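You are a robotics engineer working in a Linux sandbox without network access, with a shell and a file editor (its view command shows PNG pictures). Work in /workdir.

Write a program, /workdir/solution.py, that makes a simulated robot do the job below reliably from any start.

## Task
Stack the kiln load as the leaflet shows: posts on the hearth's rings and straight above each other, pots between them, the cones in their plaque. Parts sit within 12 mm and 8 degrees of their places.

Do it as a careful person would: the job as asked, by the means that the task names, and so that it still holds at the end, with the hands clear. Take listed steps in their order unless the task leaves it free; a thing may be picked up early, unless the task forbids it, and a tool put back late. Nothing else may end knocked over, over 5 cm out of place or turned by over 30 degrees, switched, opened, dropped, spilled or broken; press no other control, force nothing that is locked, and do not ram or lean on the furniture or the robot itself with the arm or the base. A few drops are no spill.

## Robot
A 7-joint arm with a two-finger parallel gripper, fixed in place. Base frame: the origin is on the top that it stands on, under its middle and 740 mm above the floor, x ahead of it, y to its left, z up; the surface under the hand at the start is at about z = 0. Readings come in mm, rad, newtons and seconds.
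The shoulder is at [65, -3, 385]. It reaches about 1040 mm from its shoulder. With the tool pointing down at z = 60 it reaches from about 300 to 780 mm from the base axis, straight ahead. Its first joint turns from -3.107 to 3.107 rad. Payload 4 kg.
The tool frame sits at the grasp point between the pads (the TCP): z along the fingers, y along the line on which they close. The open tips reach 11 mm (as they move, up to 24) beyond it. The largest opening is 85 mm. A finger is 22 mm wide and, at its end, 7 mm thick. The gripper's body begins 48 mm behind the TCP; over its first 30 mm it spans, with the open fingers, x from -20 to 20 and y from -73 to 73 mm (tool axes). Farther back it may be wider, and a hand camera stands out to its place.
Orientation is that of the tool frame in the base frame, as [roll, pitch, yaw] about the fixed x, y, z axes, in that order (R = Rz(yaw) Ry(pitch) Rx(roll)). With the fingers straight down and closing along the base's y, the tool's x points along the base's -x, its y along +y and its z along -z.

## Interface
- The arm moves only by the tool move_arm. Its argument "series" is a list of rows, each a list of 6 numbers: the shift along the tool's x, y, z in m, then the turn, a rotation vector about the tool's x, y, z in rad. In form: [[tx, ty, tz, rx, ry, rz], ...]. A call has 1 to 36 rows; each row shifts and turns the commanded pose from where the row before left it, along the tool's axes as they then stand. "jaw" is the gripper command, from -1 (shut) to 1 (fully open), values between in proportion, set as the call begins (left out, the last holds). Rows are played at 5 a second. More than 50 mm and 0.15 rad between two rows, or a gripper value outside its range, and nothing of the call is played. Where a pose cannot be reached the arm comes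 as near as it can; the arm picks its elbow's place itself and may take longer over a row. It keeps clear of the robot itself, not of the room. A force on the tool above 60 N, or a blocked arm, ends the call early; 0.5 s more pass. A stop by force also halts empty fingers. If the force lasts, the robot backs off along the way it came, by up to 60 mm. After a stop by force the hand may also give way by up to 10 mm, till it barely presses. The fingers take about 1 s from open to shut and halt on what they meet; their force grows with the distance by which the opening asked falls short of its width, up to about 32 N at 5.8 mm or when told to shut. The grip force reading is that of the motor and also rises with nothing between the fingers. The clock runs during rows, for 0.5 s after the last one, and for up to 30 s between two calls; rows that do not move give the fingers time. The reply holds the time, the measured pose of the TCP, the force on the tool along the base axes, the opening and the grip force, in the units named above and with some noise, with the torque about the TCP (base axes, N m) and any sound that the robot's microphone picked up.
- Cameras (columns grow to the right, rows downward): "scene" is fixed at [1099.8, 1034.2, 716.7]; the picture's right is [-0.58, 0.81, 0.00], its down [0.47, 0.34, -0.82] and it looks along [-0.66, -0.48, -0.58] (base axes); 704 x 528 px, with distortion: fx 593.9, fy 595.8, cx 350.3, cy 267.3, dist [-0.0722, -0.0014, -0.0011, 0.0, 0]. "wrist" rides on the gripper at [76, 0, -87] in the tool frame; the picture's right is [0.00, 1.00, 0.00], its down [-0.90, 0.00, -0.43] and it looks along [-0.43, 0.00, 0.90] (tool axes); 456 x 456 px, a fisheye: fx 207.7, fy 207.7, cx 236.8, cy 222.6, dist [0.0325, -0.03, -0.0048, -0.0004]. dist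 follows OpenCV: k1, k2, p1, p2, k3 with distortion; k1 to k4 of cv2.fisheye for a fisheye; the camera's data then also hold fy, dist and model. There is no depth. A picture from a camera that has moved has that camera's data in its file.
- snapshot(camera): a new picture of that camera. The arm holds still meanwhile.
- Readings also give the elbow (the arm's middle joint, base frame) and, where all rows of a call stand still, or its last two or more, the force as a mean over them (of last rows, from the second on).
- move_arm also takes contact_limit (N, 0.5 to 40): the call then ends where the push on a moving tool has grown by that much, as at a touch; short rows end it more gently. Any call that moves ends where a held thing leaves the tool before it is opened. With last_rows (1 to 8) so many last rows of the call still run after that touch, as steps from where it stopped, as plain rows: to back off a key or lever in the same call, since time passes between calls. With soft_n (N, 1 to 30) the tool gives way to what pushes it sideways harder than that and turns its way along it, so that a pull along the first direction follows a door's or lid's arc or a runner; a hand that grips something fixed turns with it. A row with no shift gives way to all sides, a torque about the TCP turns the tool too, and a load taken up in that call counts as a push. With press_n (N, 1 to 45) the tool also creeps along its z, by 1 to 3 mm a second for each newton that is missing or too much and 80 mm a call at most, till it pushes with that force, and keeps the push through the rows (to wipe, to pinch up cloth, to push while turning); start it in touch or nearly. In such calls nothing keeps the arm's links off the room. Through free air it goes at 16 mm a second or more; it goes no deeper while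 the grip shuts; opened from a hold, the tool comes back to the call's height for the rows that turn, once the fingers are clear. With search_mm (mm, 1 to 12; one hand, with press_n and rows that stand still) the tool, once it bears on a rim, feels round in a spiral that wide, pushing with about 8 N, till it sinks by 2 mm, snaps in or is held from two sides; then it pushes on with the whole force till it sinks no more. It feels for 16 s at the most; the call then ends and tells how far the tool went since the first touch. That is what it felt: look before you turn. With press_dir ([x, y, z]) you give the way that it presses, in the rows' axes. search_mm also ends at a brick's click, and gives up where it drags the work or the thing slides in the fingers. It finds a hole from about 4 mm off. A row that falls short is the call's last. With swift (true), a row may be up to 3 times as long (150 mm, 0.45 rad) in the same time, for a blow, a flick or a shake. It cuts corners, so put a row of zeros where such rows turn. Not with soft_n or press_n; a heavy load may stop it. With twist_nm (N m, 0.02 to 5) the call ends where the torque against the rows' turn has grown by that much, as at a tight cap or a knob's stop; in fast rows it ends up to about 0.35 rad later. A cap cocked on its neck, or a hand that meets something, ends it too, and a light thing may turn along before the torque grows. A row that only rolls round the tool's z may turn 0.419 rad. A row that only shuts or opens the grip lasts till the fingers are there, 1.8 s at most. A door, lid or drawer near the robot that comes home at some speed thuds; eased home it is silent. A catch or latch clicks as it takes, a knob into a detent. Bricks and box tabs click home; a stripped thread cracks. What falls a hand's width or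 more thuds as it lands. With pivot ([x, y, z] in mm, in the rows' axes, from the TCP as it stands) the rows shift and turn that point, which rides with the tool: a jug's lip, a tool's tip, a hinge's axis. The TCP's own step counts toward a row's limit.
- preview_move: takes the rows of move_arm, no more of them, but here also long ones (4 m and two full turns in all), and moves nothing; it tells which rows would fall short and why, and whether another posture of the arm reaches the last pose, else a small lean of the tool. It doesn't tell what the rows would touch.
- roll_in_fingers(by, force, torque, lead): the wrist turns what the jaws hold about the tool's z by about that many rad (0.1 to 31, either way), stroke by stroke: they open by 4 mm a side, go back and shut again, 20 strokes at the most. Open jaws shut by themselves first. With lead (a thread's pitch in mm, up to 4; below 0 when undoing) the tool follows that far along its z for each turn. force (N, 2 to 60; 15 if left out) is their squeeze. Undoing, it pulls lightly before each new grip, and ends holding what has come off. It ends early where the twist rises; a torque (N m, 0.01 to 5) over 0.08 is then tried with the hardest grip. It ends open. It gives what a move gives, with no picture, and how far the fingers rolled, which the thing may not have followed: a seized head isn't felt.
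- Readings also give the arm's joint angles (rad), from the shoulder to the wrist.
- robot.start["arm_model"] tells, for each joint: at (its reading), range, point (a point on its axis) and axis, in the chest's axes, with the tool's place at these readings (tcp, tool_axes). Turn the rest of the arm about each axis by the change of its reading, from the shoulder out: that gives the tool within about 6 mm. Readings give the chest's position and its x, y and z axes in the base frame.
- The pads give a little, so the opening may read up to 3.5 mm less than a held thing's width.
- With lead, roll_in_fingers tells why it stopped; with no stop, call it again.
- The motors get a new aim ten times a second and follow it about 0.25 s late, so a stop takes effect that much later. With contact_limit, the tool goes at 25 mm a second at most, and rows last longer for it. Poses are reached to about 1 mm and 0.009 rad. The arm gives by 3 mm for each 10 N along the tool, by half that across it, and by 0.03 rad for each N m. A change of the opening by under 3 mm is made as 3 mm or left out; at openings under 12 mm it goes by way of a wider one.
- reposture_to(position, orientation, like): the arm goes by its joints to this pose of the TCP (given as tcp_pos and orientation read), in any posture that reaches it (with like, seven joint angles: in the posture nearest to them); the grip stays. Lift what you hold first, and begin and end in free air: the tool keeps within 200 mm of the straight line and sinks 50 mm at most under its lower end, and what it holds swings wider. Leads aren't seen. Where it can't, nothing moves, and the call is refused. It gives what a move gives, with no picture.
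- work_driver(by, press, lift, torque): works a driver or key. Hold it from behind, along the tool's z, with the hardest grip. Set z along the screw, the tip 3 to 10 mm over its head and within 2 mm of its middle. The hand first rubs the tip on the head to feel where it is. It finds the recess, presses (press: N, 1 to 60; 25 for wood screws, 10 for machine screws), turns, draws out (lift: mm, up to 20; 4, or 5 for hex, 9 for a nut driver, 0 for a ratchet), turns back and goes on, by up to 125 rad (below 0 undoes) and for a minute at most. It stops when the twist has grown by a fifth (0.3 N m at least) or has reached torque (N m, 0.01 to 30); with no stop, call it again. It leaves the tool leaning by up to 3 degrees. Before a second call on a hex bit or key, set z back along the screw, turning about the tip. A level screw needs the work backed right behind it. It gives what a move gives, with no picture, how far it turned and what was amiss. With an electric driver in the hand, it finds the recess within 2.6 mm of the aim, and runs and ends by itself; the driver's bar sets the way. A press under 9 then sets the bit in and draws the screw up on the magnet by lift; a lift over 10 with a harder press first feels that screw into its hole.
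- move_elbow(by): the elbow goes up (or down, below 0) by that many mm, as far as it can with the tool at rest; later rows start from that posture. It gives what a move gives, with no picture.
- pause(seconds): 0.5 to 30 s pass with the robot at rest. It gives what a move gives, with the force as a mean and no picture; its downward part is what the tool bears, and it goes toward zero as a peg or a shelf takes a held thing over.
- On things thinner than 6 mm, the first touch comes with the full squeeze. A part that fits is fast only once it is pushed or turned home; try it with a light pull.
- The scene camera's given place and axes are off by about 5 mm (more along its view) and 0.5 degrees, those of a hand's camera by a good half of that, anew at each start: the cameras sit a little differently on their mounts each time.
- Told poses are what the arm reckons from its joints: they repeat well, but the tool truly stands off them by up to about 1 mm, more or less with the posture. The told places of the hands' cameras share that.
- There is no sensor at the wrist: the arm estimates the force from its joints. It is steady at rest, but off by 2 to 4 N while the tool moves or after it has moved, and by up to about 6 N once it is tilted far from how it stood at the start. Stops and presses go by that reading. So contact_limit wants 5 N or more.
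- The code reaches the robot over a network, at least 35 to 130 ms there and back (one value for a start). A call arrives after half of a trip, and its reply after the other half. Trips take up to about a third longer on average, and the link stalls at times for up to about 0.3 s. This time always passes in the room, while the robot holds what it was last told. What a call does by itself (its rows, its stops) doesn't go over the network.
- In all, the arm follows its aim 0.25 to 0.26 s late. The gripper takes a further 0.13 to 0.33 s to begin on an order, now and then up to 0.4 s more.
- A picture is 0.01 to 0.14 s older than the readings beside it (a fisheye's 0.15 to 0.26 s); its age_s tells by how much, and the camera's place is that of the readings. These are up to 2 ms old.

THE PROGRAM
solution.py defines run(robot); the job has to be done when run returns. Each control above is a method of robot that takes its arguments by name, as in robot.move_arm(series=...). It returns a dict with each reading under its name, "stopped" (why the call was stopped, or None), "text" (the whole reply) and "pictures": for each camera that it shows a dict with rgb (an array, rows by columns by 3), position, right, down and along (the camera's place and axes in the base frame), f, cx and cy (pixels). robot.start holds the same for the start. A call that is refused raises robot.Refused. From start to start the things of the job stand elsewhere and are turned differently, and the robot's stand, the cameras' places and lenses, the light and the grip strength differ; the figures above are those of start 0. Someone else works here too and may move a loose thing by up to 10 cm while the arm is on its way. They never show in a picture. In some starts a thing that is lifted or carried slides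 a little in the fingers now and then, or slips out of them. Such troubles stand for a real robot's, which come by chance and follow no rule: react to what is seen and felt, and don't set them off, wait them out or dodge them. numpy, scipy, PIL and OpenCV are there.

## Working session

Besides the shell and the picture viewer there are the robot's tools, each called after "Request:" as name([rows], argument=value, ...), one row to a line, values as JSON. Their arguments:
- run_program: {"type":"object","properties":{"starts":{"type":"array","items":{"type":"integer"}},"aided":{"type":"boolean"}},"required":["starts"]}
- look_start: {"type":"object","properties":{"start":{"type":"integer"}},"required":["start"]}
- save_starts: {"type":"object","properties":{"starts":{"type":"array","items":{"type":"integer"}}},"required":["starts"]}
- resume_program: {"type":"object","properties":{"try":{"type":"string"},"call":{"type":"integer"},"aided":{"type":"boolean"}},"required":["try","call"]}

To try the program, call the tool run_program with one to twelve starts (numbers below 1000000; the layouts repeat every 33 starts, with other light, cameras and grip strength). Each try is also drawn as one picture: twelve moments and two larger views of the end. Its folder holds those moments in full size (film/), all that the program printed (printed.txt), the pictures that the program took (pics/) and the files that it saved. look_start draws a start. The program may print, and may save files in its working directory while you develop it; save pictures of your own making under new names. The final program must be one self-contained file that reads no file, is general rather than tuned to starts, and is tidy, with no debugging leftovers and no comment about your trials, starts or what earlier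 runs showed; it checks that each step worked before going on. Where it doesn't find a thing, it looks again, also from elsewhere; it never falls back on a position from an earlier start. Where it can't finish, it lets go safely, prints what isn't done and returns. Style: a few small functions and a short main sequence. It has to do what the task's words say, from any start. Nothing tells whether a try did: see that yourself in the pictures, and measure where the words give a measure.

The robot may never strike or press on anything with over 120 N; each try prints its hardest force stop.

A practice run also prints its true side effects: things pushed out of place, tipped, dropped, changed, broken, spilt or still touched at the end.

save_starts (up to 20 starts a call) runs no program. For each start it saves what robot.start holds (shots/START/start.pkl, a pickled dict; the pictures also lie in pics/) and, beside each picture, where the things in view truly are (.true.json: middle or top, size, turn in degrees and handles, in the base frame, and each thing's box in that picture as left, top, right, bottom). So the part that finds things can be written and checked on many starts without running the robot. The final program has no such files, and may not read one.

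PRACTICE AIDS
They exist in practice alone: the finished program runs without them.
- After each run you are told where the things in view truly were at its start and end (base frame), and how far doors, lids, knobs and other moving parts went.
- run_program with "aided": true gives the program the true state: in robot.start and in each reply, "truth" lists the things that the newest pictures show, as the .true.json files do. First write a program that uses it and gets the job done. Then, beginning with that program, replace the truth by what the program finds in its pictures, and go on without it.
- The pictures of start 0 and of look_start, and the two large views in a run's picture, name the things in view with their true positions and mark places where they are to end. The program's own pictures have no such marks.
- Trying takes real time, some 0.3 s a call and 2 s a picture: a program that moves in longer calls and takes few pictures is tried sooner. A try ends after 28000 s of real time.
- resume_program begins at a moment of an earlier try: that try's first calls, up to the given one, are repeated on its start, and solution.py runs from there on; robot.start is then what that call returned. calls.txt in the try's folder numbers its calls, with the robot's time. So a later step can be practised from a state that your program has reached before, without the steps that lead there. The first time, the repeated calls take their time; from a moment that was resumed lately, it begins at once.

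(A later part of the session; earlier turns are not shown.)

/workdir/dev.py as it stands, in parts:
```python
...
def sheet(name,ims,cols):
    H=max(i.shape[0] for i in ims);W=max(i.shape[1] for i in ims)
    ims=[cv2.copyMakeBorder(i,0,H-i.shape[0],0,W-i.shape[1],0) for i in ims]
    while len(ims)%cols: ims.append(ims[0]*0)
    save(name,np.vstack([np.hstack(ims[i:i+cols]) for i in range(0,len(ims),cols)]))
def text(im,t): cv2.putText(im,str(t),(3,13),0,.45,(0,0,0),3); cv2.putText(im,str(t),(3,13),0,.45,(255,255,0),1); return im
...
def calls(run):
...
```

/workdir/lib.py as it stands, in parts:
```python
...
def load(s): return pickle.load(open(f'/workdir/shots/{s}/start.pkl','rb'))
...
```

```bash
cd /workdir && cat src/c_see.py
```

```text
# ---------------------------------------------------------------- seeing

def sample(image, pixels, border=cv2.BORDER_REPLICATE):
    grid = np.atleast_3d(pixels).astype(np.float32) if pixels.ndim == 3 else pixels[None].astype(np.float32)
    values = cv2.remap(image, grid, None, cv2.INTER_LINEAR, borderMode=border)
    return values if pixels.ndim == 3 else values[0]


def edge_directions(image, noise):
    """Cosine and sine of twice the direction across the edges, fading out where there is only noise."""
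    gx, gy = (cv2.Sobel(image, cv2.CV_32F, *order, scale=1 / 8) for order in ((1, 0), (0, 1)))
    xx, xy, yy = (gx * gx).sum(2), (gx * gy).sum(2), (gy * gy).sum(2)
    return np.dstack([xx - yy, 2 * xy]) / (xx + yy + noise ** 2)[..., None]


class Camera:
    """What is learnt about a camera: how it sits on its mount, and its colour cast."""

    def __init__(self):
        self.offset, self.cast = np.eye(4), np.zeros(2)


class View:
    """One picture, with the hand masked out."""

    def __init__(self, picture, camera, tool=None, opening=0.0):
        self.camera, self.fisheye, self.dist = camera, picture["model"] == "fisheye", picture["dist"]
        self.focal, self.centre = np.array([picture["f"], picture["fy"]]), np.array([picture["cx"], picture["cy"]])
        self.told = shift(*picture["position"])
        self.told[:3, :3] = np.transpose([picture["right"], picture["down"], picture["along"]])
        light = np.log(cv2.GaussianBlur(picture["rgb"].astype(np.float32), (0, 0), 0.7) + 8)
        self.tints = cv2.GaussianBlur(light[..., ::2] - light[..., 1:2], (0, 0), 0.5)
        self.image = np.dstack([light.mean(2), 2 * self.tints])
        self.edges = edge_directions(self.image, 0.025)
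        rows, columns = np.indices(self.image.shape[:2])
        self.clear = np.ones(rows.shape, np.float32)
        if self.fisheye:
            self.clear[np.hypot(columns - self.centre[0], rows - self.centre[1]) > len(rows) / 2 - 5] = 0
            balls = hand_balls(opening)
            centres = apply(tool, balls[balls[:, 2] > -95, :3])
            sizes = self.focal[0] * balls[balls[:, 2] > -95, 3] / norm(centres - self.pose[:3, 3], axis=1)
            for pixel, size in zip(self.project(centres), sizes):
                cv2.circle(self.clear, [int(v) for v in pixel], int(size + 6), 0, -1)

    @property
    def pose(self):
        return self.told @ self.camera.offset

    def project(self, points):
        local = apply(inv(self.pose), points)
        k, flat = self.dist, local[..., :2]
        if self.fisheye:
            angle = np.minimum(np.arctan2(norm(flat, axis=-1), local[..., 2]), 1.4)[..., None]
            return unit(flat) * angle * np.polyval([*k[::-1], 1], angle ** 2) * self.focal + self.centre
        flat = np.clip(flat / np.maximum(local[..., 2:], 1), -1, 1)
        square = (flat ** 2).sum(-1, keepdims=True)
        return flat * np.polyval([k[1], k[0], 1], square) * self.focal + self.centre

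    def shows(self, pixels):
        return sample(self.clear, pixels, cv2.BORDER_CONSTANT) > 0.99

    def likeness(self, kind, pixels):
        """How well the colour at these pixels suits the kind, from 0 to 1."""
        miss = sample(self.tints, pixels) - self.camera.cast - kind.tint
        along = miss @ unit(np.array(kind.tint))
        spread = 0.08 + 0.4 * norm(kind.tint)
        return np.exp(-0.5 * ((along / spread) ** 2 + ((miss ** 2).sum(-1) - along ** 2) / (0.45 * spread) ** 2))


def outline(thing, view):
    """Points and tangents along a thing's silhouette, its top's edge and its marks, where the view shows them."""
    rings, eye = thing.kind.rings, apply(inv(thing.pose), view.pose[:3, 3])
    corners = rings.reshape(-1, 3)
    axes = np.linalg.svd([corners.mean(0) - eye])[2]
    rays = (corners - eye) @ axes.T
    hull = cv2.convexHull((rays[:, 1:] / rays[:, :1]).astype(np.float32) * 1000, returnPoints=False).ravel()
    keep = np.abs(hull // rings.shape[1] - np.roll(hull, 1) // rings.shape[1]) <= 1
    loops = [thing.kind.rim, *thing.kind.marks] if eye[2] > thing.kind.height else []
    starts = np.vstack([corners[hull][keep], *loops])
    ways = np.vstack([corners[np.roll(hull, 1)][keep], *(np.roll(loop, 1, 0) for loop in loops)]) - starts
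    pixels = view.project(apply(thing.pose, [starts, starts + ways]))
    ends = np.cumsum(norm(pixels[1] - pixels[0], axis=1) + 1e-6)
    count = int(np.clip(ends[-1] / 2, 8, 160))
    index, part = np.divmod(np.interp((np.arange(count) + 0.5) / count * ends[-1], [0, *ends], range(len(ends) + 1)), 1)
    index = index.astype(int)
    points = apply(thing.pose, starts[index] + ways[index] * part[:, None])
    pixels = view.project(points)
    normals = unit(view.project(points + unit(ways[index]) @ thing.pose[:3, :3].T) - pixels)[:, ::-1] * [1, -1]
    shown = view.shows(pixels)
    return points[shown], pixels[shown], normals[shown], shown.mean()


def edge_misses(thing, view, reach):
    """For each outline point: how many pixels the nearest edge is off, and how that changes with the point."""
    points, pixels, normals, _ = outline(thing, view)
    if len(points) < 4:
        return np.zeros((0, 3)), np.zeros((0, 3)), np.zeros(0)
    steps = np.arange(-reach - 0.75, reach + 0.8, 0.25)
    profile = sample(view.image, pixels[:, None] + normals[:, None] * steps[:, None])
    slope = norm(profile[:, 6:] - profile[:, :-6], axis=2)
    left, mid, right = slope[:, :-2], slope[:, 1:-1], slope[:, 2:]
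    peaks = np.sqrt(mid) * (mid >= left) * (mid >= right) * (mid > 0.03) * np.exp(-(steps[4:-4] / reach) ** 2)
    rows, best = np.arange(len(points)), peaks.argmax(1)
    a, b, c = left[rows, best], mid[rows, best], right[rows, best]
    misses = steps[4:-4][best] + 0.125 * (a - c) / np.minimum(a - 2 * b + c, -1e-9)
    slopes = ((view.project(points + np.eye(3)[:, None] * 0.1) - pixels) * normals).sum(2).T / 0.1
    found = peaks.max(1) > 0
    return points[found], slopes[found], misses[found]


def adjust(things, views, freedom, frame=None, camera_freedom=np.zeros(6), reaches=(6, 5, 4, 3, 2, 2, 1.5)):
    """Fits the things' outlines to the edges in the views.

    freedom tells how far each may shift (mm) and turn (rad) along the axes of the frame, by default
    the base's axes at its middle. With camera_freedom the camera's place on its mount is fitted too."""
    scales = np.r_[camera_freedom, np.tile(freedom, len(things))]
    total = np.zeros(len(scales))
    for reach in reaches:
        frames = [shift(*thing.middle) if frame is None else frame for thing in things]
        matrix, vector = np.eye(len(scales)), -total
        for (i, thing), view in product(enumerate(things, 1), views):
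            points, slopes, misses = edge_misses(thing, view, reach)
            rows = np.zeros((len(points), len(scales)))
            for column, about, sign in ((0, view.pose, -1), (6 * i, frames[i - 1], 1)):
                moments = np.cross(points - about[:3, 3], slopes)
                rows[:, column:column + 6] = sign * np.c_[slopes @ about[:3, :3], moments @ about[:3, :3]]
            weighted = (rows * scales).T / (1 + (3 * misses / reach) ** 2)
            matrix += weighted @ (rows * scales)
            vector += weighted @ misses
        step = np.linalg.solve(matrix, vector)
        total += step
        moves = [shift(*part[:3]) @ spin(part[3:]) for part in (step * scales).reshape(-1, 6)]
        views[0].camera.offset = views[0].camera.offset @ moves[0]
        for thing, about, move in zip(things, frames, moves[1:]):
            thing.pose = about @ move @ inv(about) @ thing.pose


def match(thing, views):
    """How well the views bear a thing out: by its edges, by its colour, and how much of it they show."""
    sums = np.zeros(3)
    for view in views:
        _, pixels, normals, share = outline(thing, view)
        if share > 0.3:
            x, y = normals.T
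            edges = (sample(view.edges, pixels) * np.c_[x * x - y * y, 2 * x * y]).sum(1)
            inner = view.project(thing.middle) * 0.4 + pixels * 0.6
            sums += share * np.array([edges.mean(), view.likeness(thing.kind, inner).mean(), 1])
    return (*sums[:2] / max(sums[2], 1e-6), sums[2])


def likely_places(kind, views, area, level, count):
    """Upright poses at which the views, seen from above, show the edge of the kind's top and its colour."""
    cell = 2.0 if kind.radius < 30 else 4.0
    low, high = np.array(area[0]), np.array(area[1])
    grid = low + np.dstack(np.meshgrid(*(np.arange(0, span, cell) for span in high - low)))
    yaws = np.arange(0, kind.repeat or 1, 400 / kind.radius if kind.radius > 30 else 360)
    scores, weights = 0, 0.3
    for view in views:
        top, body = (view.project(np.dstack([grid, np.full(grid.shape[:2], level + part * kind.height)]))
                     for part in (1, 0.4))
        shown = view.shows(top).astype(np.float32)
        edges = edge_directions(sample(view.image, top), 0.025) * shown[..., None]
        likeness, size = view.likeness(kind, body).astype(np.float32) * view.shows(body), 0.5 * kind.radius / cell
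        blobs = cv2.GaussianBlur(likeness, (0, 0), min(size, 5)) - cv2.GaussianBlur(likeness, (0, 0), 2.2 * size)
        rims = [rim_scores(edges, apply(turn("z", yaw), kind.rim)[:, :2] / cell) for yaw in yaws]
        scores = scores + np.array([cv2.dilate(rim + blobs, np.ones((3, 3))) for rim in rims]) * shown
        weights = weights + shown
    best, poses = cv2.GaussianBlur((scores / weights).max(0), (0, 0), 1), []
    for _ in range(count):
        row, column = np.unravel_index(best.argmax(), best.shape)
        poses.append(shift(*grid[row, column], level) @ turn("z", yaws[scores[:, row, column].argmax()]))
        cv2.circle(best, (int(column), int(row)), int(max(kind.radius / 2, 20) / cell), -1, -1)
    return poses


def rim_scores(edges, polygon):
    """At each cell, how well the edge directions round it follow the polygon."""
    half = int(np.abs(polygon).max()) + 2
    template = np.zeros((2 * half + 1, 2 * half + 1, 2), np.float32)
    for a, b in zip(polygon, np.roll(polygon, 1, 0)):
        angle = 2 * np.radians(bearing(b - a) + 90)
        cv2.line(template, *(np.round([a, b]).astype(int) + half).tolist(), (np.cos(angle), np.sin(angle)))
    template /= max(norm(template, axis=2).sum(), 30)
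    return sum(cv2.filter2D(edges[..., i], -1, template[..., i], borderType=cv2.BORDER_CONSTANT) for i in (0, 1))


def freedom(kind, rise=0.0, tilt=0.0):
    """How far a standing thing may shift and turn in a fit."""
    return np.array([20, 20, rise, tilt, tilt, 0.4 if kind.repeat or tilt else 0])


def quality(thing, views):
    edges, colour, shown = match(thing, views)
    return edges * min(1.0, colour / 0.4) * min(1.0, shown / 0.5)


def best_fit(kind, poses, views, free):
    things = [Thing(kind, pose) for pose in poses]
    for thing in things:
        adjust([thing], views, free, reaches=(5, 4, 3, 2, 1.5))
    return max(things, key=lambda thing: quality(thing, views))


def fit_part(kind, pose, views):
    """The part near this upright pose: standing if the views bear that out, else leaning or lying."""
    standing = [pose @ turn("z", yaw) for yaw in range(0, 120 if kind.repeat == 120 else 1, 30)]
    thing = best_fit(kind, standing, views, freedom(kind, rise=6))
    edges, colour, _ = match(thing, views)
    if edges > 0.7 or colour < 0.35 or not kind.tilts:
        return thing
    turns = [turn("z", yaw) @ turn("x", tilt) @ shift(z=-kind.height / 2)
             for tilt in kind.tilts for yaw in range(0, 360, 45)]
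    fallen = [shift(*thing.middle[:2], pose[2, 3] - apply(each, kind.rings)[..., 2].min()) @ each for each in turns]
    other = best_fit(kind, fallen, views, freedom(kind, rise=6, tilt=0.2))
    return other if lean(other.pose) > 12 and quality(other, views) > quality(thing, views) + 0.08 else thing


def find_parts(kind, count, views, areas, known):
    """Up to count parts of a kind in the (area, level)s, other than the things already known."""
    def is_new(thing):
        return all(other.distance(thing.middle) > 3 for other in known + found)

    found, candidates = [], []
    for area, level in areas:
        for pose in likely_places(kind, views, area, level, count + 6):
            guess = Thing(kind, pose)
            if is_new(guess) and match(guess, views)[1] > 0.2:
                candidates.append(fit_part(kind, pose, views))
            if sum(quality(thing, views) > 0.62 for thing in candidates) >= count + (kind.count > 1):
                break
    for thing in sorted(candidates, key=lambda thing: -quality(thing, views)):
        if len(found) < count and quality(thing, views) > 0.45 and is_new(thing):
            found.append(thing)
    return found


def find_hearth(view):
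    places = likely_places(HEARTH, [view], [(-300, -900), (1000, 900)], BOARD, 3)
    hearth = best_fit(HEARTH, [pose @ turn("z", yaw) for pose in places for yaw in (0, 60)], [view], freedom(HEARTH))
    return hearth if match(hearth, [view])[0] > 0.55 else None


def find_leaflet(views, hearth):
    """The white sheet that leans behind the board, by its being bluer than the table round it."""
    rim = np.array([(x, 0, 0) for x in range(-200, 201, 20)] + [(x, 0, z) for x in (-210, 210) for z in range(10, 290, 14)])
    inward = np.array([(-np.sign(x), 0, 0) if z else (0, 0, 1) for x, _, z in rim]) * 10
    stands = np.array([hearth.pose @ turn("z", yaw) @ turn("x", 30) for yaw in range(-36, 37, 4)])
    offsets = np.array([(x, y, -BOARD) for x in range(-450, 451, 15) for y in range(-330, -100, 10)])
    offsets = offsets @ hearth.pose[:3, :3].T
    scores = 0
    for view in views:
        inner, outer = (view.project((offsets[None, :, None] + np.array([apply(stand, points) for stand in stands])[:, None])
                                     .reshape(-1, len(rim), 3)) for points in (rim + inward, rim - inward))
        steps = (sample(view.image, inner) - sample(view.image, outer)) @ [0.5, -0.25, 0.5]
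        scores = scores + (np.clip(steps, -0.25, 0.25) * view.shows(inner) * view.shows(outer)).sum(1)
    best = zip(*np.divmod(np.argsort(-scores)[:8], len(offsets)))
    return best_fit(LEAFLET, [shift(*offsets[j]) @ stands[i] for i, j in best], views, np.array([20, 20, 0, 0, 0, 0.2]))
```

```bash
cd /workdir && cat core.py && cat dev.py && cat src/rec.py && cat build.sh && cat solution.py | tail -80
```

```text
import numpy as np, cv2
from scipy.spatial.transform import Rotation

def shift(x=0.0, y=0.0, z=0.0):
    pose = np.eye(4)
    pose[:3, 3] = x, y, z
    return pose

def spin(vector):
    pose = np.eye(4)
    pose[:3, :3] = cv2.Rodrigues(np.array(vector, float))[0]
    return pose

def turn(axis, degrees):
    return spin(np.eye(3)["xyz".index(axis)] * np.radians(degrees))

def rotvec(pose):
    return Rotation.from_matrix(pose[:3, :3]).as_rotvec()

def apply(pose, points):
    return np.asarray(points, float) @ pose[:3, :3].T + pose[:3, 3]

inv = np.linalg.inv

def between(a, b, long_way=False, step=45.0):
    quat = Rotation.from_matrix(b[:3, :3] @ a[:3, :3].T).as_quat(canonical=True)
    yaw = 2 * np.arctan2(quat[2], quat[3])
    lean = rotvec(spin([0, 0, -yaw]) @ b @ inv(a))
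    yaw -= long_way * np.copysign(2 * np.pi, yaw)
    way = b[:3, 3] - a[:3, 3]
    count = int(max(np.linalg.norm(way) / step, np.hypot(yaw, np.linalg.norm(lean)) / (step * 0.003))) + 1
    poses = []
    for s in np.arange(1, count + 1) / count:
        pose = spin([0, 0, s * yaw]) @ spin(s * lean) @ a
        pose[:3, 3] = a[:3, 3] + s * way
        poses.append(pose)
    return poses

class Arm:
    def __init__(self, robot, start=None):
        self.robot, self.reading = robot, robot.start
        start = start or robot.start
        model = start["arm_model"]
        self.zero, self.limits = np.array(model["at"]), np.array(model["range"])
        self.points = np.array(model["point"]) + start["chest position"]
        self.axes = np.array(model["axis"]) / np.linalg.norm(model["axis"], axis=1, keepdims=True)
        self.tool = shift(*np.add(model["tcp"], start["chest position"]))
        self.tool[:3, :3] = np.transpose(model["tool_axes"])
        self.pose = self.measured()

    def measured(self):
        pose = shift(*self.reading["tcp_pos"])
        pose[:3, :3] = Rotation.from_euler("xyz", self.reading["orientation"]).as_matrix()
        return pose

    def forward(self, joints):
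        pose, points, axes = np.eye(4), [], []
        for point, axis, angle in zip(self.points, self.axes, joints - self.zero):
            points.append(apply(pose, point))
            axes.append(pose[:3, :3] @ axis)
            link = spin(axis * angle)
            link[:3, 3] = point - link[:3, :3] @ point
            pose = pose @ link
        return pose @ self.tool, np.array(points), np.array(axes)

    def follow(self, joints, goal):
        for _ in range(3):
            pose, points, axes = self.forward(joints)
            error = np.r_[(goal[:3, 3] - pose[:3, 3]) / 300, rotvec(goal @ inv(pose))]
            jacobian = np.vstack([np.cross(axes, pose[:3, 3] - points).T / 300, axes.T])
            joints = joints + jacobian.T @ np.linalg.solve(jacobian @ jacobian.T + 1e-4 * np.eye(6), error)
        return joints, points, np.linalg.norm(error) * 300

    def play(self, poses, still=2, **options):
        steps = [inv(a) @ b for a, b in zip([self.pose] + poses, poses)]
        rows = [[*map(float, s[:3, 3] / 1000), *map(float, rotvec(s))] for s in steps] + [[0.0] * 6] * still
        for i in range(0, len(rows), 36):
            self.reading = self.robot.move_arm(series=rows[i:i + 36], **options)
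            if self.reading["stopped"]:
                self.pose = self.measured()
                return False
        self.pose = poses[-1] if poses else self.pose
        return True

    def go(self, *goals, step=45.0, **options):
        poses = [self.pose]
        for goal in goals:
            poses += between(poses[-1], goal, step=step)
        return self.play(poses[1:], **options)

def jaw(w): return float(np.clip(w / 42.5 - 1, -1, 1))
def aim(head, tilt, roll=0): return turn('z', head) @ turn('y', -tilt) @ turn('x', 180) @ turn('z', roll)

def lift_elbow(a, joints, goal):
    for _ in range(25):
        pose, points, axes = a.forward(joints)
        free = np.linalg.svd(np.vstack([np.cross(axes, pose[:3, 3] - points).T / 300, axes.T]))[2][-1]
        rise = np.cross(axes[:3], points[3] - points[:3])[:, 2] @ free[:3]
        if abs(rise) < 10: break
        joints, points, _ = a.follow(joints + free * np.clip(rise / 400, -.2, .2), goal)
    return joints
from kiln import *
import lib,json,pickle,time
from lib import save
np.set_printoptions(precision=2,suppress=True,linewidth=200)
ALL=[0]+list(range(2,33))+[34]
def tool_of(pic):
    t=shift(*pic['position']); t[:3,:3]=np.transpose([pic['right'],pic['down'],pic['along']])
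    m=shift(76,0,-87); m[:3,:3]=np.transpose([[0,1,0],unit(np.array([-.9,0,-.43])),unit(np.array([-.43,0,.9]))])
    return t@inv(m)
def mkview(pic,cam=None,opening=85):
    v=View(pic,cam or Camera(),tool_of(pic),opening); v.rgb=pic['rgb']; return v
def pv(run,n,cam=None,opening=85): return mkview(lib.loadpic(f'runs/{run}/pics/{n:03d}_wrist.png'),cam,opening)
def draw(v,things,s=2,mask=True,gamma=1):
    im=cv2.resize(v.rgb,None,fx=s,fy=s,interpolation=cv2.INTER_CUBIC); im=(255*(im/255.)**gamma).astype(np.uint8)
    if mask:
        cs,_=cv2.findContours(cv2.resize((v.clear>.5).astype(np.uint8),None,fx=s,fy=s),cv2.RETR_LIST,cv2.CHAIN_APPROX_NONE); cv2.drawContours(im,cs,-1,(255,0,255))
    for t in things:
        for p in outline(t,v)[1]: cv2.circle(im,[int(round(x)) for x in (p+.5)*s-.5],1 if s>1.5 else 0,(0,255,255),-1)
    return im
def crop(v,things,n=200,pad=1.3,gamma=1):
    px=v.project(apply(things[0].pose,things[0].kind.rings.reshape(-1,3))); m=(px.max(0)+px.min(0))/2; s=n/np.ptp(px,axis=0).max()/pad
    im=cv2.warpAffine(v.rgb,np.array([[s,0,n/2-s*m[0]],[0,s,n/2-s*m[1]]]),(n,n),flags=cv2.INTER_CUBIC); im=(255*(im/255.)**gamma).astype(np.uint8)
    for t in things:
        for p in outline(t,v)[1]: cv2.circle(im,[int(round(x)) for x in (p-m)*s+n/2],0 if n<250 else 1,(0,255,255),-1)
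    return im
def sheet(name,ims,cols):
    H=max(i.shape[0] for i in ims);W=max(i.shape[1] for i in ims)
    ims=[cv2.copyMakeBorder(i,0,H-i.shape[0],0,W-i.shape[1],0) for i in ims]
    while len(ims)%cols: ims.append(ims[0]*0)
    save(name,np.vstack([np.hstack(ims[i:i+cols]) for i in range(0,len(ims),cols)]))
def text(im,t): cv2.putText(im,str(t),(3,13),0,.45,(0,0,0),3); cv2.putText(im,str(t),(3,13),0,.45,(255,255,0),1); return im
import glob,os
def calls(run):
    f=open(f'/workdir/runs/{run}/calls.pkl','rb'); out=[]; files=sorted(glob.glob(f'/workdir/runs/{run}/pics/*.png'),key=lambda p:int(os.path.basename(p).split('_')[0]))
    while 1:
        try: out.append(pickle.load(f))
        except EOFError: break
    for name,kw,r in out:
        for c,p in r['pictures'].items():
            k=next(x for x in files if x.endswith(c+'.png')); files.remove(k); p['rgb']=cv2.imread(k)[:,:,::-1].copy(); p['file']=os.path.basename(k)
    return out
def rpose(r):
    p=shift(*r['tcp_pos']); p[:3,:3]=Rotation.from_euler('xyz',r['orientation']).as_matrix(); return p
def wviews(cs,cam):
    vs=[]
    for n,kw,r0 in cs:
        if 'tcp_pos' in r0: r=r0
        if 'wrist' in r0['pictures']:
            p=r0['pictures']['wrist']; v=View(p,cam,rpose(r),r['gripper_width']); v.rgb=p['rgb']; v.file=p['file']; v.reading=r; vs.append(v)
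    return vs
NAMES={'tall kiln post':TALL,'short kiln post':SHORT,'sake cup':CUP,'sauce dish':DISH,'round kiln shelf':SHELF,'bud vase':VASE}
def true_things(s): return [(NAMES[t['name']],np.array(t['centre']),t['tilt']) for t in lib.truth(s)]
def setup(run,n=5):
    cs=calls(run); cam=Camera(); vs=wviews(cs,cam); v=mkview(cs[0][2]['pictures']['scene']); res=[]
    H=find_hearth(v); H.pose=max((H.pose@turn('z',k) for k in (0,120,240)),key=lambda p:p[:2,1]@(p[:2,3]-[60,0]))
    adjust([H],vs[:n],freedom(HEARTH),camera_freedom=np.array([3,3,3,.006,.006,.006]),reaches=(12,10,8,6,4,3,2,2))
    g=apply(H.pose,[(x,y,0) for x in range(-420,421,20) for y in range(-100,200,20)])
    cam.cast=np.median(np.vstack([sample(v.tints,v.project(g))[v.shows(v.project(g))] for v in vs[:n]]),0)-BOARD_TINT
    return cs,vs,H,v
def wire(im,v,t,s,col=(0,255,255)):
    R=t.kind.rings; L=[np.r_[r,r[:1]] for r in R]+[R[:,i] for i in range(0,R.shape[1],max(1,R.shape[1]//4))]
    for l in L:
        P=np.vstack([np.linspace(a,b,12) for a,b in zip(l,l[1:])]); cv2.polylines(im,[((v.project(apply(t.pose,P))+.5)*s).astype(np.int32)],0,col)
    return im


# ---- development recorder
import pickle as _pk, time as _time
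_LOG = open('log.txt', 'w')
def say(*a): print(*a, file=_LOG, flush=True)
class Recorder:
    def __init__(s, robot):
        s.robot, s.start, s.Refused, s.file = robot, robot.start, robot.Refused, open('calls.pkl', 'wb')
        s.keep('start', {}, robot.start)
    def keep(s, name, kw, r):
        _pk.dump((name, kw, {**r, 'pictures': {c: {k: v for k, v in p.items() if k != 'rgb'} for c, p in r.get('pictures', {}).items()}}), s.file); s.file.flush()
    def __getattr__(s, name):
        def call(**kw):
            r = getattr(s.robot, name)(**kw); s.keep(name, kw, r); return r
        return call
#!/bin/bash
cat src/[a-z]_*.py > kiln.py
        self.robot, self.reading = robot, robot.start
        start = start or robot.start
        model = start["arm_model"]
        self.zero, self.limits = np.array(model["at"]), np.array(model["range"])
        self.points = np.array(model["point"]) + start["chest position"]
        self.axes = np.array(model["axis"]) / np.linalg.norm(model["axis"], axis=1, keepdims=True)
        self.tool = shift(*np.add(model["tcp"], start["chest position"]))
        self.tool[:3, :3] = np.transpose(model["tool_axes"])
        self.pose = self.measured()

    def measured(self):
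        pose = shift(*self.reading["tcp_pos"])
        pose[:3, :3] = Rotation.from_euler("xyz", self.reading["orientation"]).as_matrix()
        return pose

    def forward(self, joints):
        pose, points, axes = np.eye(4), [], []
        for point, axis, angle in zip(self.points, self.axes, joints - self.zero):
            points.append(apply(pose, point))
            axes.append(pose[:3, :3] @ axis)
            link = spin(axis * angle)
            link[:3, 3] = point - link[:3, :3] @ point
            pose = pose @ link
        return pose @ self.tool, np.array(points), np.array(axes)

    def follow(self, joints, goal):
        for _ in range(3):
            pose, points, axes = self.forward(joints)
            error = np.r_[(goal[:3, 3] - pose[:3, 3]) / 300, rotvec(goal @ inv(pose))]
            jacobian = np.vstack([np.cross(axes, pose[:3, 3] - points).T / 300, axes.T])
            joints = joints + jacobian.T @ np.linalg.solve(jacobian @ jacobian.T + 1e-4 * np.eye(6), error)
        return joints, points, np.linalg.norm(error) * 300

    def play(self, poses, still=2, **options):
        steps = [inv(a) @ b for a, b in zip([self.pose] + poses, poses)]
        rows = [[*map(float, s[:3, 3] / 1000), *map(float, rotvec(s))] for s in steps] + [[0.0] * 6] * still
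        for i in range(0, len(rows), 36):
            self.reading = self.robot.move_arm(series=rows[i:i + 36], **options)
            if self.reading["stopped"]:
                self.pose = self.measured()
                return False
        self.pose = poses[-1] if poses else self.pose
        return True

    def go(self, *goals, step=45.0, **options):
        poses = [self.pose]
        for goal in goals:
            poses += between(poses[-1], goal, step=step)
        return self.play(poses[1:], **options)

def jaw(w): return float(np.clip(w / 42.5 - 1, -1, 1))


# ---- development recorder
import pickle as _pk, time as _time
_LOG = open('log.txt', 'w')
def say(*a): print(*a, file=_LOG, flush=True)
class Recorder:
    def __init__(s, robot):
        s.robot, s.start, s.Refused, s.file = robot, robot.start, robot.Refused, open('calls.pkl', 'wb')
        s.keep('start', {}, robot.start)
    def keep(s, name, kw, r):
        _pk.dump((name, kw, {**r, 'pictures': {c: {k: v for k, v in p.items() if k != 'rgb'} for c, p in r.get('pictures', {}).items()}}), s.file); s.file.flush()
    def __getattr__(s, name):
        def call(**kw):
            r = getattr(s.robot, name)(**kw); s.keep(name, kw, r); return r
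        return call
def run(robot):
    robot=Recorder(robot); a=Arm(robot); v=View(robot.start['pictures']['scene'],Camera()); res=[]
    for p in likely_places(HEARTH,[v],[(-200,-700),(900,900)],2):
        for k in (0,60):
            t=Thing(HEARTH,p@turn('z',k)); adjust([t],[v],UPRIGHT); res.append((match(t,[v])[0],t.pose))
    H=max(res,key=lambda r:r[0])[1]; H=max((H@turn('z',k) for k in (0,120,240)),key=lambda p:p[:2,1]@(p[:2,3]-[60,0]))
    for x,y,h,t in ((-230,0,100,0),(-60,150,10,0),(0,-20,90,0),(210,10,45,15)):
        G=H@shift(x,y,260)@aim(h,t); q0=np.array(a.reading['joint angles']); best=[]
        for lw in (0,1):
            q=q0; path=between(a.pose,G,lw); m=9
            for p in path: q,_,e=a.follow(q,p); m=min(m,(a.limits[:,1]-abs(q)).min())
            best.append((min(m,.3)-lw*.01,path))
        a.play(max(best,key=lambda b:b[0])[1]); robot.snapshot(camera='wrist')
```

View /workdir/start0/pics/000_scene.png

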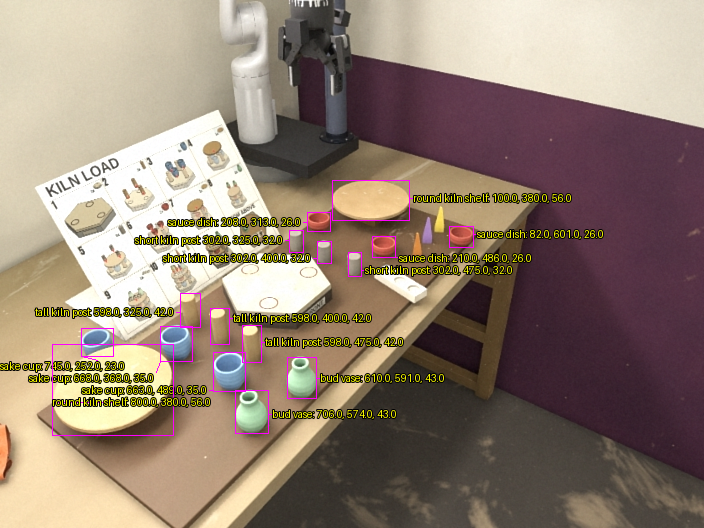

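```bash
cd /workdir && cat lib.py | head -60; cat tmp/t3.py; ls tmp | head -150; ls shots/0 shots/0/pics; python3 -c "
import json;print(json.dumps(json.load(open('shots/0/pics/000_scene.true.json')))[:1500])"
```

```text
import pickle,json,cv2,numpy as np
def load(s): return pickle.load(open(f'/workdir/shots/{s}/start.pkl','rb'))
def truth(s,c='scene'): return json.load(open(f'/workdir/shots/{s}/pics/000_{c}.true.json'))['things']
def loadpic(path):
    p=json.load(open(path[:-4]+'.json')); p['rgb']=cv2.imread(path)[:,:,::-1].copy(); return p
class Cam:
    def __init__(s,p):
        s.rgb=p['rgb']; s.pos=np.array(p['position'],float)
        s.R=np.array([p['right'],p['down'],p['along']],float)
        s.f=np.array([p['f'],p.get('fy',p['f'])]); s.c=np.array([p['cx'],p['cy']]); s.k=np.array(p['dist'],float); s.fish=p['model']=='fisheye'
    def project(s,P):
        q=(np.asarray(P,float)-s.pos)@s.R.T
        if s.fish:
            r=np.hypot(q[...,0],q[...,1])+1e-9; t=np.arctan2(r,q[...,2]); t2=t*t
            d=t*(1+t2*(s.k[0]+t2*(s.k[1]+t2*(s.k[2]+t2*s.k[3]))))
            u=q[...,:2]*(d/r)[...,None]
        else:
            x=q[...,0]/q[...,2]; y=q[...,1]/q[...,2]; r2=x*x+y*y; k1,k2,p1,p2,k3=s.k
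            g=1+r2*(k1+r2*(k2+r2*k3))
            u=np.stack([x*g+2*p1*x*y+p2*(r2+2*x*x),y*g+p1*(r2+2*y*y)+2*p2*x*y],-1)
        return u*s.f+s.c
    def ray(s,uv):
        uv=np.asarray(uv,float); u=(uv-s.c)/s.f
        if s.fish:
            d=np.linalg.norm(u,axis=-1)+1e-9; t=d.copy()
            for _ in range(12):
                t2=t*t; t=d/(1+t2*(s.k[0]+t2*(s.k[1]+t2*(s.k[2]+t2*s.k[3]))))
            v=np.concatenate([u*(np.sin(t)/d)[...,None],np.cos(t)[...,None]],-1)
        else:
            w=cv2.undistortPoints(u.reshape(-1,1,2),np.eye(3),s.k).reshape(u.shape)
            v=np.concatenate([w,np.ones(w.shape[:-1]+(1,))],-1); v/=np.linalg.norm(v,axis=-1,keepdims=True)
        return v@s.R
    def at(s,uv,z):
        v=s.ray(uv); return s.pos+v*((z-s.pos[2])/v[...,2])[...,None]
    def plane(s,o,a,b,w,h):
        i,j=np.meshgrid(np.arange(w),np.arange(h)); P=np.array(o)+i[...,None]*np.array(a)+j[...,None]*np.array(b)
        uv=s.project(P).astype(np.float32); return cv2.remap(s.rgb,uv[...,0],uv[...,1],cv2.INTER_CUBIC)
def tri(rays):
    A=np.zeros((3,3));b=np.zeros(3)
    for p,v in rays:
        M=np.eye(3)-np.outer(v,v);A+=M;b+=M@p
    return np.linalg.solve(A,b)
def ortho(cam,z,x0,x1,y0,y1,s=1.0):
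    """top view, x to the right, y up"""
    return cam.plane([x0,y1,z],[s,0,0],[0,-s,0],int((x1-x0)/s),int((y1-y0)/s))
def grid(im,x0,x1,y0,y1,s,step=100):
    im=np.ascontiguousarray(im)
    for x in range(int(np.ceil(x0/step))*step,int(x1),step):
        cv2.line(im,(int((x-x0)/s),0),(int((x-x0)/s),im.shape[0]),(0,255,255),1); cv2.putText(im,str(x),(int((x-x0)/s)+2,12),0,.4,(255,0,0),1)
    for y in range(int(np.ceil(y0/step))*step,int(y1),step):
        cv2.line(im,(0,int((y1-y)/s)),(im.shape[1],int((y1-y)/s)),(0,255,255),1); cv2.putText(im,str(y),(2,int((y1-y)/s)-2),0,.4,(255,0,0),1)
    return im
def save(n,im): cv2.imwrite(f'/workdir/tmp/{n}.png',np.ascontiguousarray(im[:,:,::-1]))
from dev import *
ims=[]
for s in (2,4,6,8,15,18):
    cs,vs,H,sv=setup(f'010_start{s}'); T=true_things(s); known=[H]; t0=time.time()
    L=find_leaflet(vs+[sv],H); print(s,'leaflet',(inv(H.pose)@L.pose)[:3,3],bearing((inv(H.pose)@L.pose)[:3,0]),np.array(match(L,vs+[sv])),f'{time.time()-t0:.1f}s')
    c=apply(H.pose,[(x,y,0) for x in (-500,500) for y in (-220,260)])[:,:2]; area=(c.min(0),c.max(0))
    for kind in PARTS:
        t0=time.time(); f=find_parts(kind,kind.count,vs,[(area,52 if kind is SHELF else BOARD)],known); known+=f; out=[]
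        for t in f:
            d=[(norm(c-t.middle),tl) for k,c,tl in T if k is kind]
            out.append(f"{quality(t,vs):.2f}"+(f"*{min(d)[0]:.1f}" if d else f"({t.pose[0,3]:.0f},{t.pose[1,3]:.0f},{t.pose[2,3]:.1f},{bearing(t.pose[:3,0])%kind.repeat:.0f})")+(f" lean {lean(t.pose):.0f}/{min(d)[1] if d else 0}" if lean(t.pose)>1 or d and min(d)[1] else ''))
        print('  ',kind.name,*out,f'{time.time()-t0:.1f}s',end=';')
    adjust(known,vs,np.array([20,20,3,0,0,.2]),camera_freedom=np.array([3,3,3,.006,.006,.006]),reaches=(2,2,1.5,1.5))
    print('\n    joint',np.array([min(norm(c-t.middle) for k,c,tl in T if k is t.kind) for t in known if t.kind in NAMES.values()]).round(1),'z',np.array([t.pose[2,3] for t in known]).round(1),vs[0].camera.offset[:3,3])
    ims.append(draw(sv,known+[L],.8,mask=False))
sheet('a',ims,3)
a.png
b.png
bundle.py
col.py
e0.npy
e1.npy
kin.py
leaf.py
m1.png
m2.png
m3.png
mont.py
shapes.py
shapes2.py
sheet.py
t1.py
t2.py
t3.py
t4.py
shots/0:
pics
start.pkl

shots/0/pics:
000_scene.json
000_scene.png
000_scene.true.json
000_wrist.json
000_wrist.png
000_wrist.true.json
{"time_s": 0.0, "things": [{"name": "tall kiln post", "centre": [598.0, 325.0, 42.0], "size": [26.0, 26.0, 60.0], "yaw": -180.0, "tilt": 0, "foot_top_z": [12.0, 72.0], "box": [180, 293, 200, 327]}, {"name": "sake cup", "centre": [745.0, 252.0, 23.0], "size": [48.0, 48.0, 46.0], "yaw": -97.0, "tilt": 0, "foot_top_z": [0.0, 46.0], "box": [81, 328, 113, 356]}, {"name": "tall kiln post", "centre": [598.0, 400.0, 42.0], "size": [26.0, 26.0, 60.0], "yaw": -180.0, "tilt": 0, "foot_top_z": [12.0, 72.0], "box": [210, 308, 229, 344]}, {"name": "sake cup", "centre": [668.0, 368.0, 35.0], "size": [48.0, 48.0, 46.0], "yaw": -172.0, "tilt": 0, "foot_top_z": [12.0, 58.0], "box": [160, 326, 192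, 361]}, {"name": "tall kiln post", "centre": [598.0, 475.0, 42.0], "size": [26.0, 26.0, 60.0], "yaw": -180.0, "tilt": 0, "foot_top_z": [12.0, 72.0], "box": [242, 325, 261, 362]}, {"name": "sake cup", "centre": [663.0, 489.0, 35.0], "size": [48.0, 48.0, 46.0], "yaw": -180.0, "tilt": 0, "foot_top_z": [12.0, 58.0], "box": [213, 352, 245, 391]}, {"name": "round kiln shelf", "centre": [800.0, 380.0, 56.0], "size": [175.0, 175.0, 8.0], "yaw": -180.0, "tilt": 0, "foot_top_z": [52.0, 60.0], "box": [52, 344, 173, 435]}, {"name": "short kiln post", "centre": [302.0, 325.0, 32.0], "size": [26.0, 26.0, 40.0], "yaw": 180.0, "tilt": 0, "foot_top_z": [12.0, 52.0], "box": [289, 230, 303, 252]}, {"name": "sauce dish", "centre": [208.0, 313.0, 26.0], "size": [50.0, 50.0, 28.0], "yaw": -96.0, "tilt": 0, "foot_top_z": [1
```

```bash
cd /workdir && ls runs runs/008* runs/010_start2 runs/010_start2/pics; cat runs/010_start2/calls.txt; python3 -c "
import dev
cs=dev.calls('010_start2')
for n,kw,r in cs[:3]:
    print(n,{k:v for k,v in r.items() if k!='pictures'}, list(r['pictures']))
"
```

```text
runs:
003_start15
004_start0
005_start0
006_start0
007_start0
008_start0
009_start0
010_start15
010_start18
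010_start2
010_start4
010_start6
010_start8

runs/008_start0:
calls.txt
film
film.png
log.txt
pics
printed.txt
solution.py

runs/010_start2:
calls.pkl
calls.txt
film
film.png
log.txt
pics
printed.txt
solution.py

runs/010_start2/pics:
000_scene.json
000_scene.png
000_wrist.json
000_wrist.png
002_wrist.json
002_wrist.png
005_wrist.json
005_wrist.png
007_wrist.json
007_wrist.png
010_wrist.json
010_wrist.png
1 4.4 s move_arm
2 4.4 s snapshot
3 7.8 s move_arm
4 7.9 s snapshot
5 11.1 s move_arm
6 11.1 s snapshot
7 13.6 s move_arm
8 13.6 s snapshot
start {'stopped': None, 'text': 'clock: 0.0\ntcp_pos: [288.1, 358.4, 352.8]\norientation: [-3.141, 0.0, 3.142]\nft_force: [0.0, 0.0, 0.0]\nmoment: [0.0, 0.0, 0.0]\ngripper_width: 85.2\ngrip_force: 0.1\njoint angles: [0.944, 0.328, -0.077, 1.639, 0.026, 1.175, 2.114]\nelbow: [144.0, 106.9, 782.9]\nchest position: [-0.1, 0.1, 384.9]\nchest axes: [[1.0, 0.0, 0.0], [0.0, 1.0, 0.0], [0.0, 0.0, 1.0]]', 'clock': 0.0, 'tcp_pos': [288.1, 358.4, 352.8], 'orientation': [-3.141, 0.0, 3.142], 'ft_force': [0.0, 0.0, 0.0], 'moment': [0.0, 0.0, 0.0], 'gripper_width': 85.2, 'grip_force': 0.1, 'joint angles': [0.944, 0.328, -0.077, 1.639, 0.026, 1.175, 2.114], 'elbow': [144.0, 106.9, 782.9], 'chest position': [-0.1, 0.1, 384.9], 'chest axes': [[1.0, 0.0, 0.0], [0.0, 1.0, 0.0], [0.0, 0.0, 1.0]], 'arm_model': {'at': [0.94422, 0.32882, -0.07697, 1.63886, 0.0267, 1.17496, 2.11359], 'range': [[-3.05433, 3.05433], [-2.19911, 2.19911], [-3.05433, 3.05433], [0.03491, 2.53073], [-3.05433, 3.05433], [-2.04204, 2.04204], [-3.05433, 3.05433]], 'point': [[60.0, 0.0, -128.3], [64.4, -3.2, 0.0], [109.4, 48.1, 199.1], [143.8, 106.5, 398.4], [237.8, 274.5, 318.2], [288.1, 358.3, 277.4], [288.0, 358.4, 109.9]], 'axis': [[0.0, 0.0, 1.0], [-0.81, 0.5864, 0.0], [-0.1893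, -0.2616, -0.9464], [-0.8503, 0.5256, 0.0248], [-0.477, -0.7899, 0.3855], [-0.856, 0.517, 0.0001], [0.0, -0.0002, 1.0]], 'slides': [False, False, False, False, False, False, False], 'tcp': [288.0, 358.4, -32.1], 'tool_axes': [[-1.0, 0.0005, 0.0], [0.0005, 1.0, 0.0002], [0.0, 0.0002, -1.0]]}} ['scene', 'wrist']
move_arm {'stopped': None, 'text': "clock: 4.4\ntcp_pos: [219.6, 398.0, 272.2]\norientation: [3.138, -0.002, 1.743]\nft_force: [-0.9, -1.2, 1.8]\nmean force: [-0.69, -1.0, 1.36]\nmoment: [0.18, -0.19, 0.06]\ngripper_width: 85.2\ngrip_force: 0.0\njoint angles: [1.321, 0.428, 0.185, 1.782, -0.093, 0.937, 0.646]\nelbow: [109.0, 169.0, 767.1]\njoints allow a turn about the tool's z of: [2.618, -3.665]\nchest position: [-0.1, 0.1, 384.9]\nchest axes: [[1.0, 0.0, 0.0], [0.0, 1.0, 0.0], [0.0, 0.0, 1.0]]", 'clock': 4.4, 'tcp_pos': [219.6, 398.0, 272.2], 'orientation': [3.138, -0.002, 1.743], 'ft_force': [-0.9, -1.2, 1.8], 'mean force': [-0.69, -1.0, 1.36], 'moment': [0.18, -0.19, 0.06], 'gripper_width': 85.2, 'grip_force': 0.0, 'joint angles': [1.321, 0.428, 0.185, 1.782, -0.093, 0.937, 0.646], 'elbow': [109.0, 169.0, 767.1], "joints allow a turn about the tool's z of": [2.618, -3.665], 'chest position': [-0.1, 0.1, 384.9], 'chest axes': [[1.0, 0.0, 0.0], [0.0, 1.0, 0.0], [0.0, 0.0, 1.0]]} []
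snapshot {'stopped': None, 'text': 'taken', 'taken': ''} ['wrist']
```

```bash
cd /workdir && cat > tmp/t5.py <<'E'
from dev import *
ims=[]
for s in (2,4,6,8,15,18):
    cs=calls(f'010_start{s}')
    ims.append(text(cs[0][2]['pictures']['scene']['rgb'][60:,:].copy(),s))
sheet('a',[cv2.resize(i,None,fx=.8,fy=.8,interpolation=cv2.INTER_AREA) for i in ims],3)
E
python3 tmp/t5.py; cat tmp/leaf.py | head -30; ls pics runs/004_start0/pics runs/005_start0/pics | head -80
```

```text
from lib import *
from scipy.optimize import least_squares
c=Cam(load(15)['pictures']['scene'])
H0=cv2.getPerspectiveTransform(np.float32([[237,24],[498,39],[474,199],[247,185]]),np.float32([[0,0],[840,0],[840,594],[0,594]]))
T=cv2.warpPerspective(c.rgb,H0,(840,594),flags=cv2.INTER_CUBIC)
sift=cv2.SIFT_create(); kT,dT=sift.detectAndCompute(cv2.cvtColor(T,cv2.COLOR_RGB2GRAY),None)
ims=[]
for s in list(range(0,1))+list(range(2,33))+[34]:
    d=load(s); c=Cam(d['pictures']['scene']); sh=[np.array(t['centre']) for t in truth(s) if 'shelf' in t['name']]
    u=(sh[1]-sh[0])/700; o=(sh[0]+sh[1])/2; o[2]=0; b=np.cross([0,0,1],u)   # u: leaflet right, b: toward the back
    up=b*.5+np.array([0,0,.866]); O=o+b*130-u*300+up*380
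    I=c.plane(O,u*.5,-up*.5,1200,900)
    k,de=sift.detectAndCompute(cv2.cvtColor(I,cv2.COLOR_RGB2GRAY),None)
    m=[a for a,b2 in cv2.BFMatcher().knnMatch(dT,de,k=2) if a.distance<.8*b2.distance]
    A=np.float32([kT[a.queryIdx].pt for a in m]);B=np.float32([k[a.trainIdx].pt for a in m])
    H,inl=cv2.findHomography(B,A,cv2.RANSAC,5)
    J=cv2.warpPerspective(I,H,(840,594),flags=cv2.INTER_CUBIC)[410:580,460:800]
    J=cv2.resize(J,None,fx=.8,fy=.8,interpolation=cv2.INTER_AREA); cv2.putText(J,str(s),(110,16),0,.6,(255,0,0),2); ims.append(J)
    P=cv2.perspectiveTransform(np.float32([[[0,594],[840,594]]]),np.linalg.inv(H))[0]
    P=c.at(c.project(O+P[:,:1]*u*.5-P[:,1:]*up*.5),0)-o
    print(s,(P@np.array([u,b]).T).round().ravel(),end='; ')
while len(ims)%5: ims.append(ims[0]*0)
save('a',np.vstack([np.hstack(ims[i:i+5]) for i in range(0,len(ims),5)]))
pics:

runs/004_start0/pics:
000_scene.json
000_scene.png
000_wrist.json
000_wrist.png
002_wrist.json
002_wrist.png
004_wrist.json
004_wrist.png
007_wrist.json
007_wrist.png
009_wrist.json
009_wrist.png
011_wrist.json
011_wrist.png
013_wrist.json
013_wrist.png
016_wrist.json
016_wrist.png
018_wrist.json
018_wrist.png
020_wrist.json
020_wrist.png
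022_wrist.json
022_wrist.png
025_wrist.json
025_wrist.png
027_wrist.json
027_wrist.png
029_wrist.json
029_wrist.png
031_wrist.json
031_wrist.png
035_wrist.json
035_wrist.png
037_wrist.json
037_wrist.png
040_wrist.json
040_wrist.png
042_wrist.json
042_wrist.png
044_wrist.json
044_wrist.png

runs/005_start0/pics:
000_scene.json
000_scene.png
000_wrist.json
000_wrist.png
003_wrist.json
003_wrist.png
004_scene.json
004_scene.png
006_wrist.json
006_wrist.png
009_wrist.json
009_wrist.png
010_scene.json
010_scene.png
012_wrist.json
012_wrist.png
013_scene.json
013_scene.png
015_wrist.json
015_wrist.png
017_wrist.json
017_wrist.png
020_wrist.json
020_wrist.png
022_wrist.json
022_wrist.png
024_wrist.json
024_wrist.png
027_wrist.json
027_wrist.png
028_scene.json
028_scene.png
030_wrist.json
```

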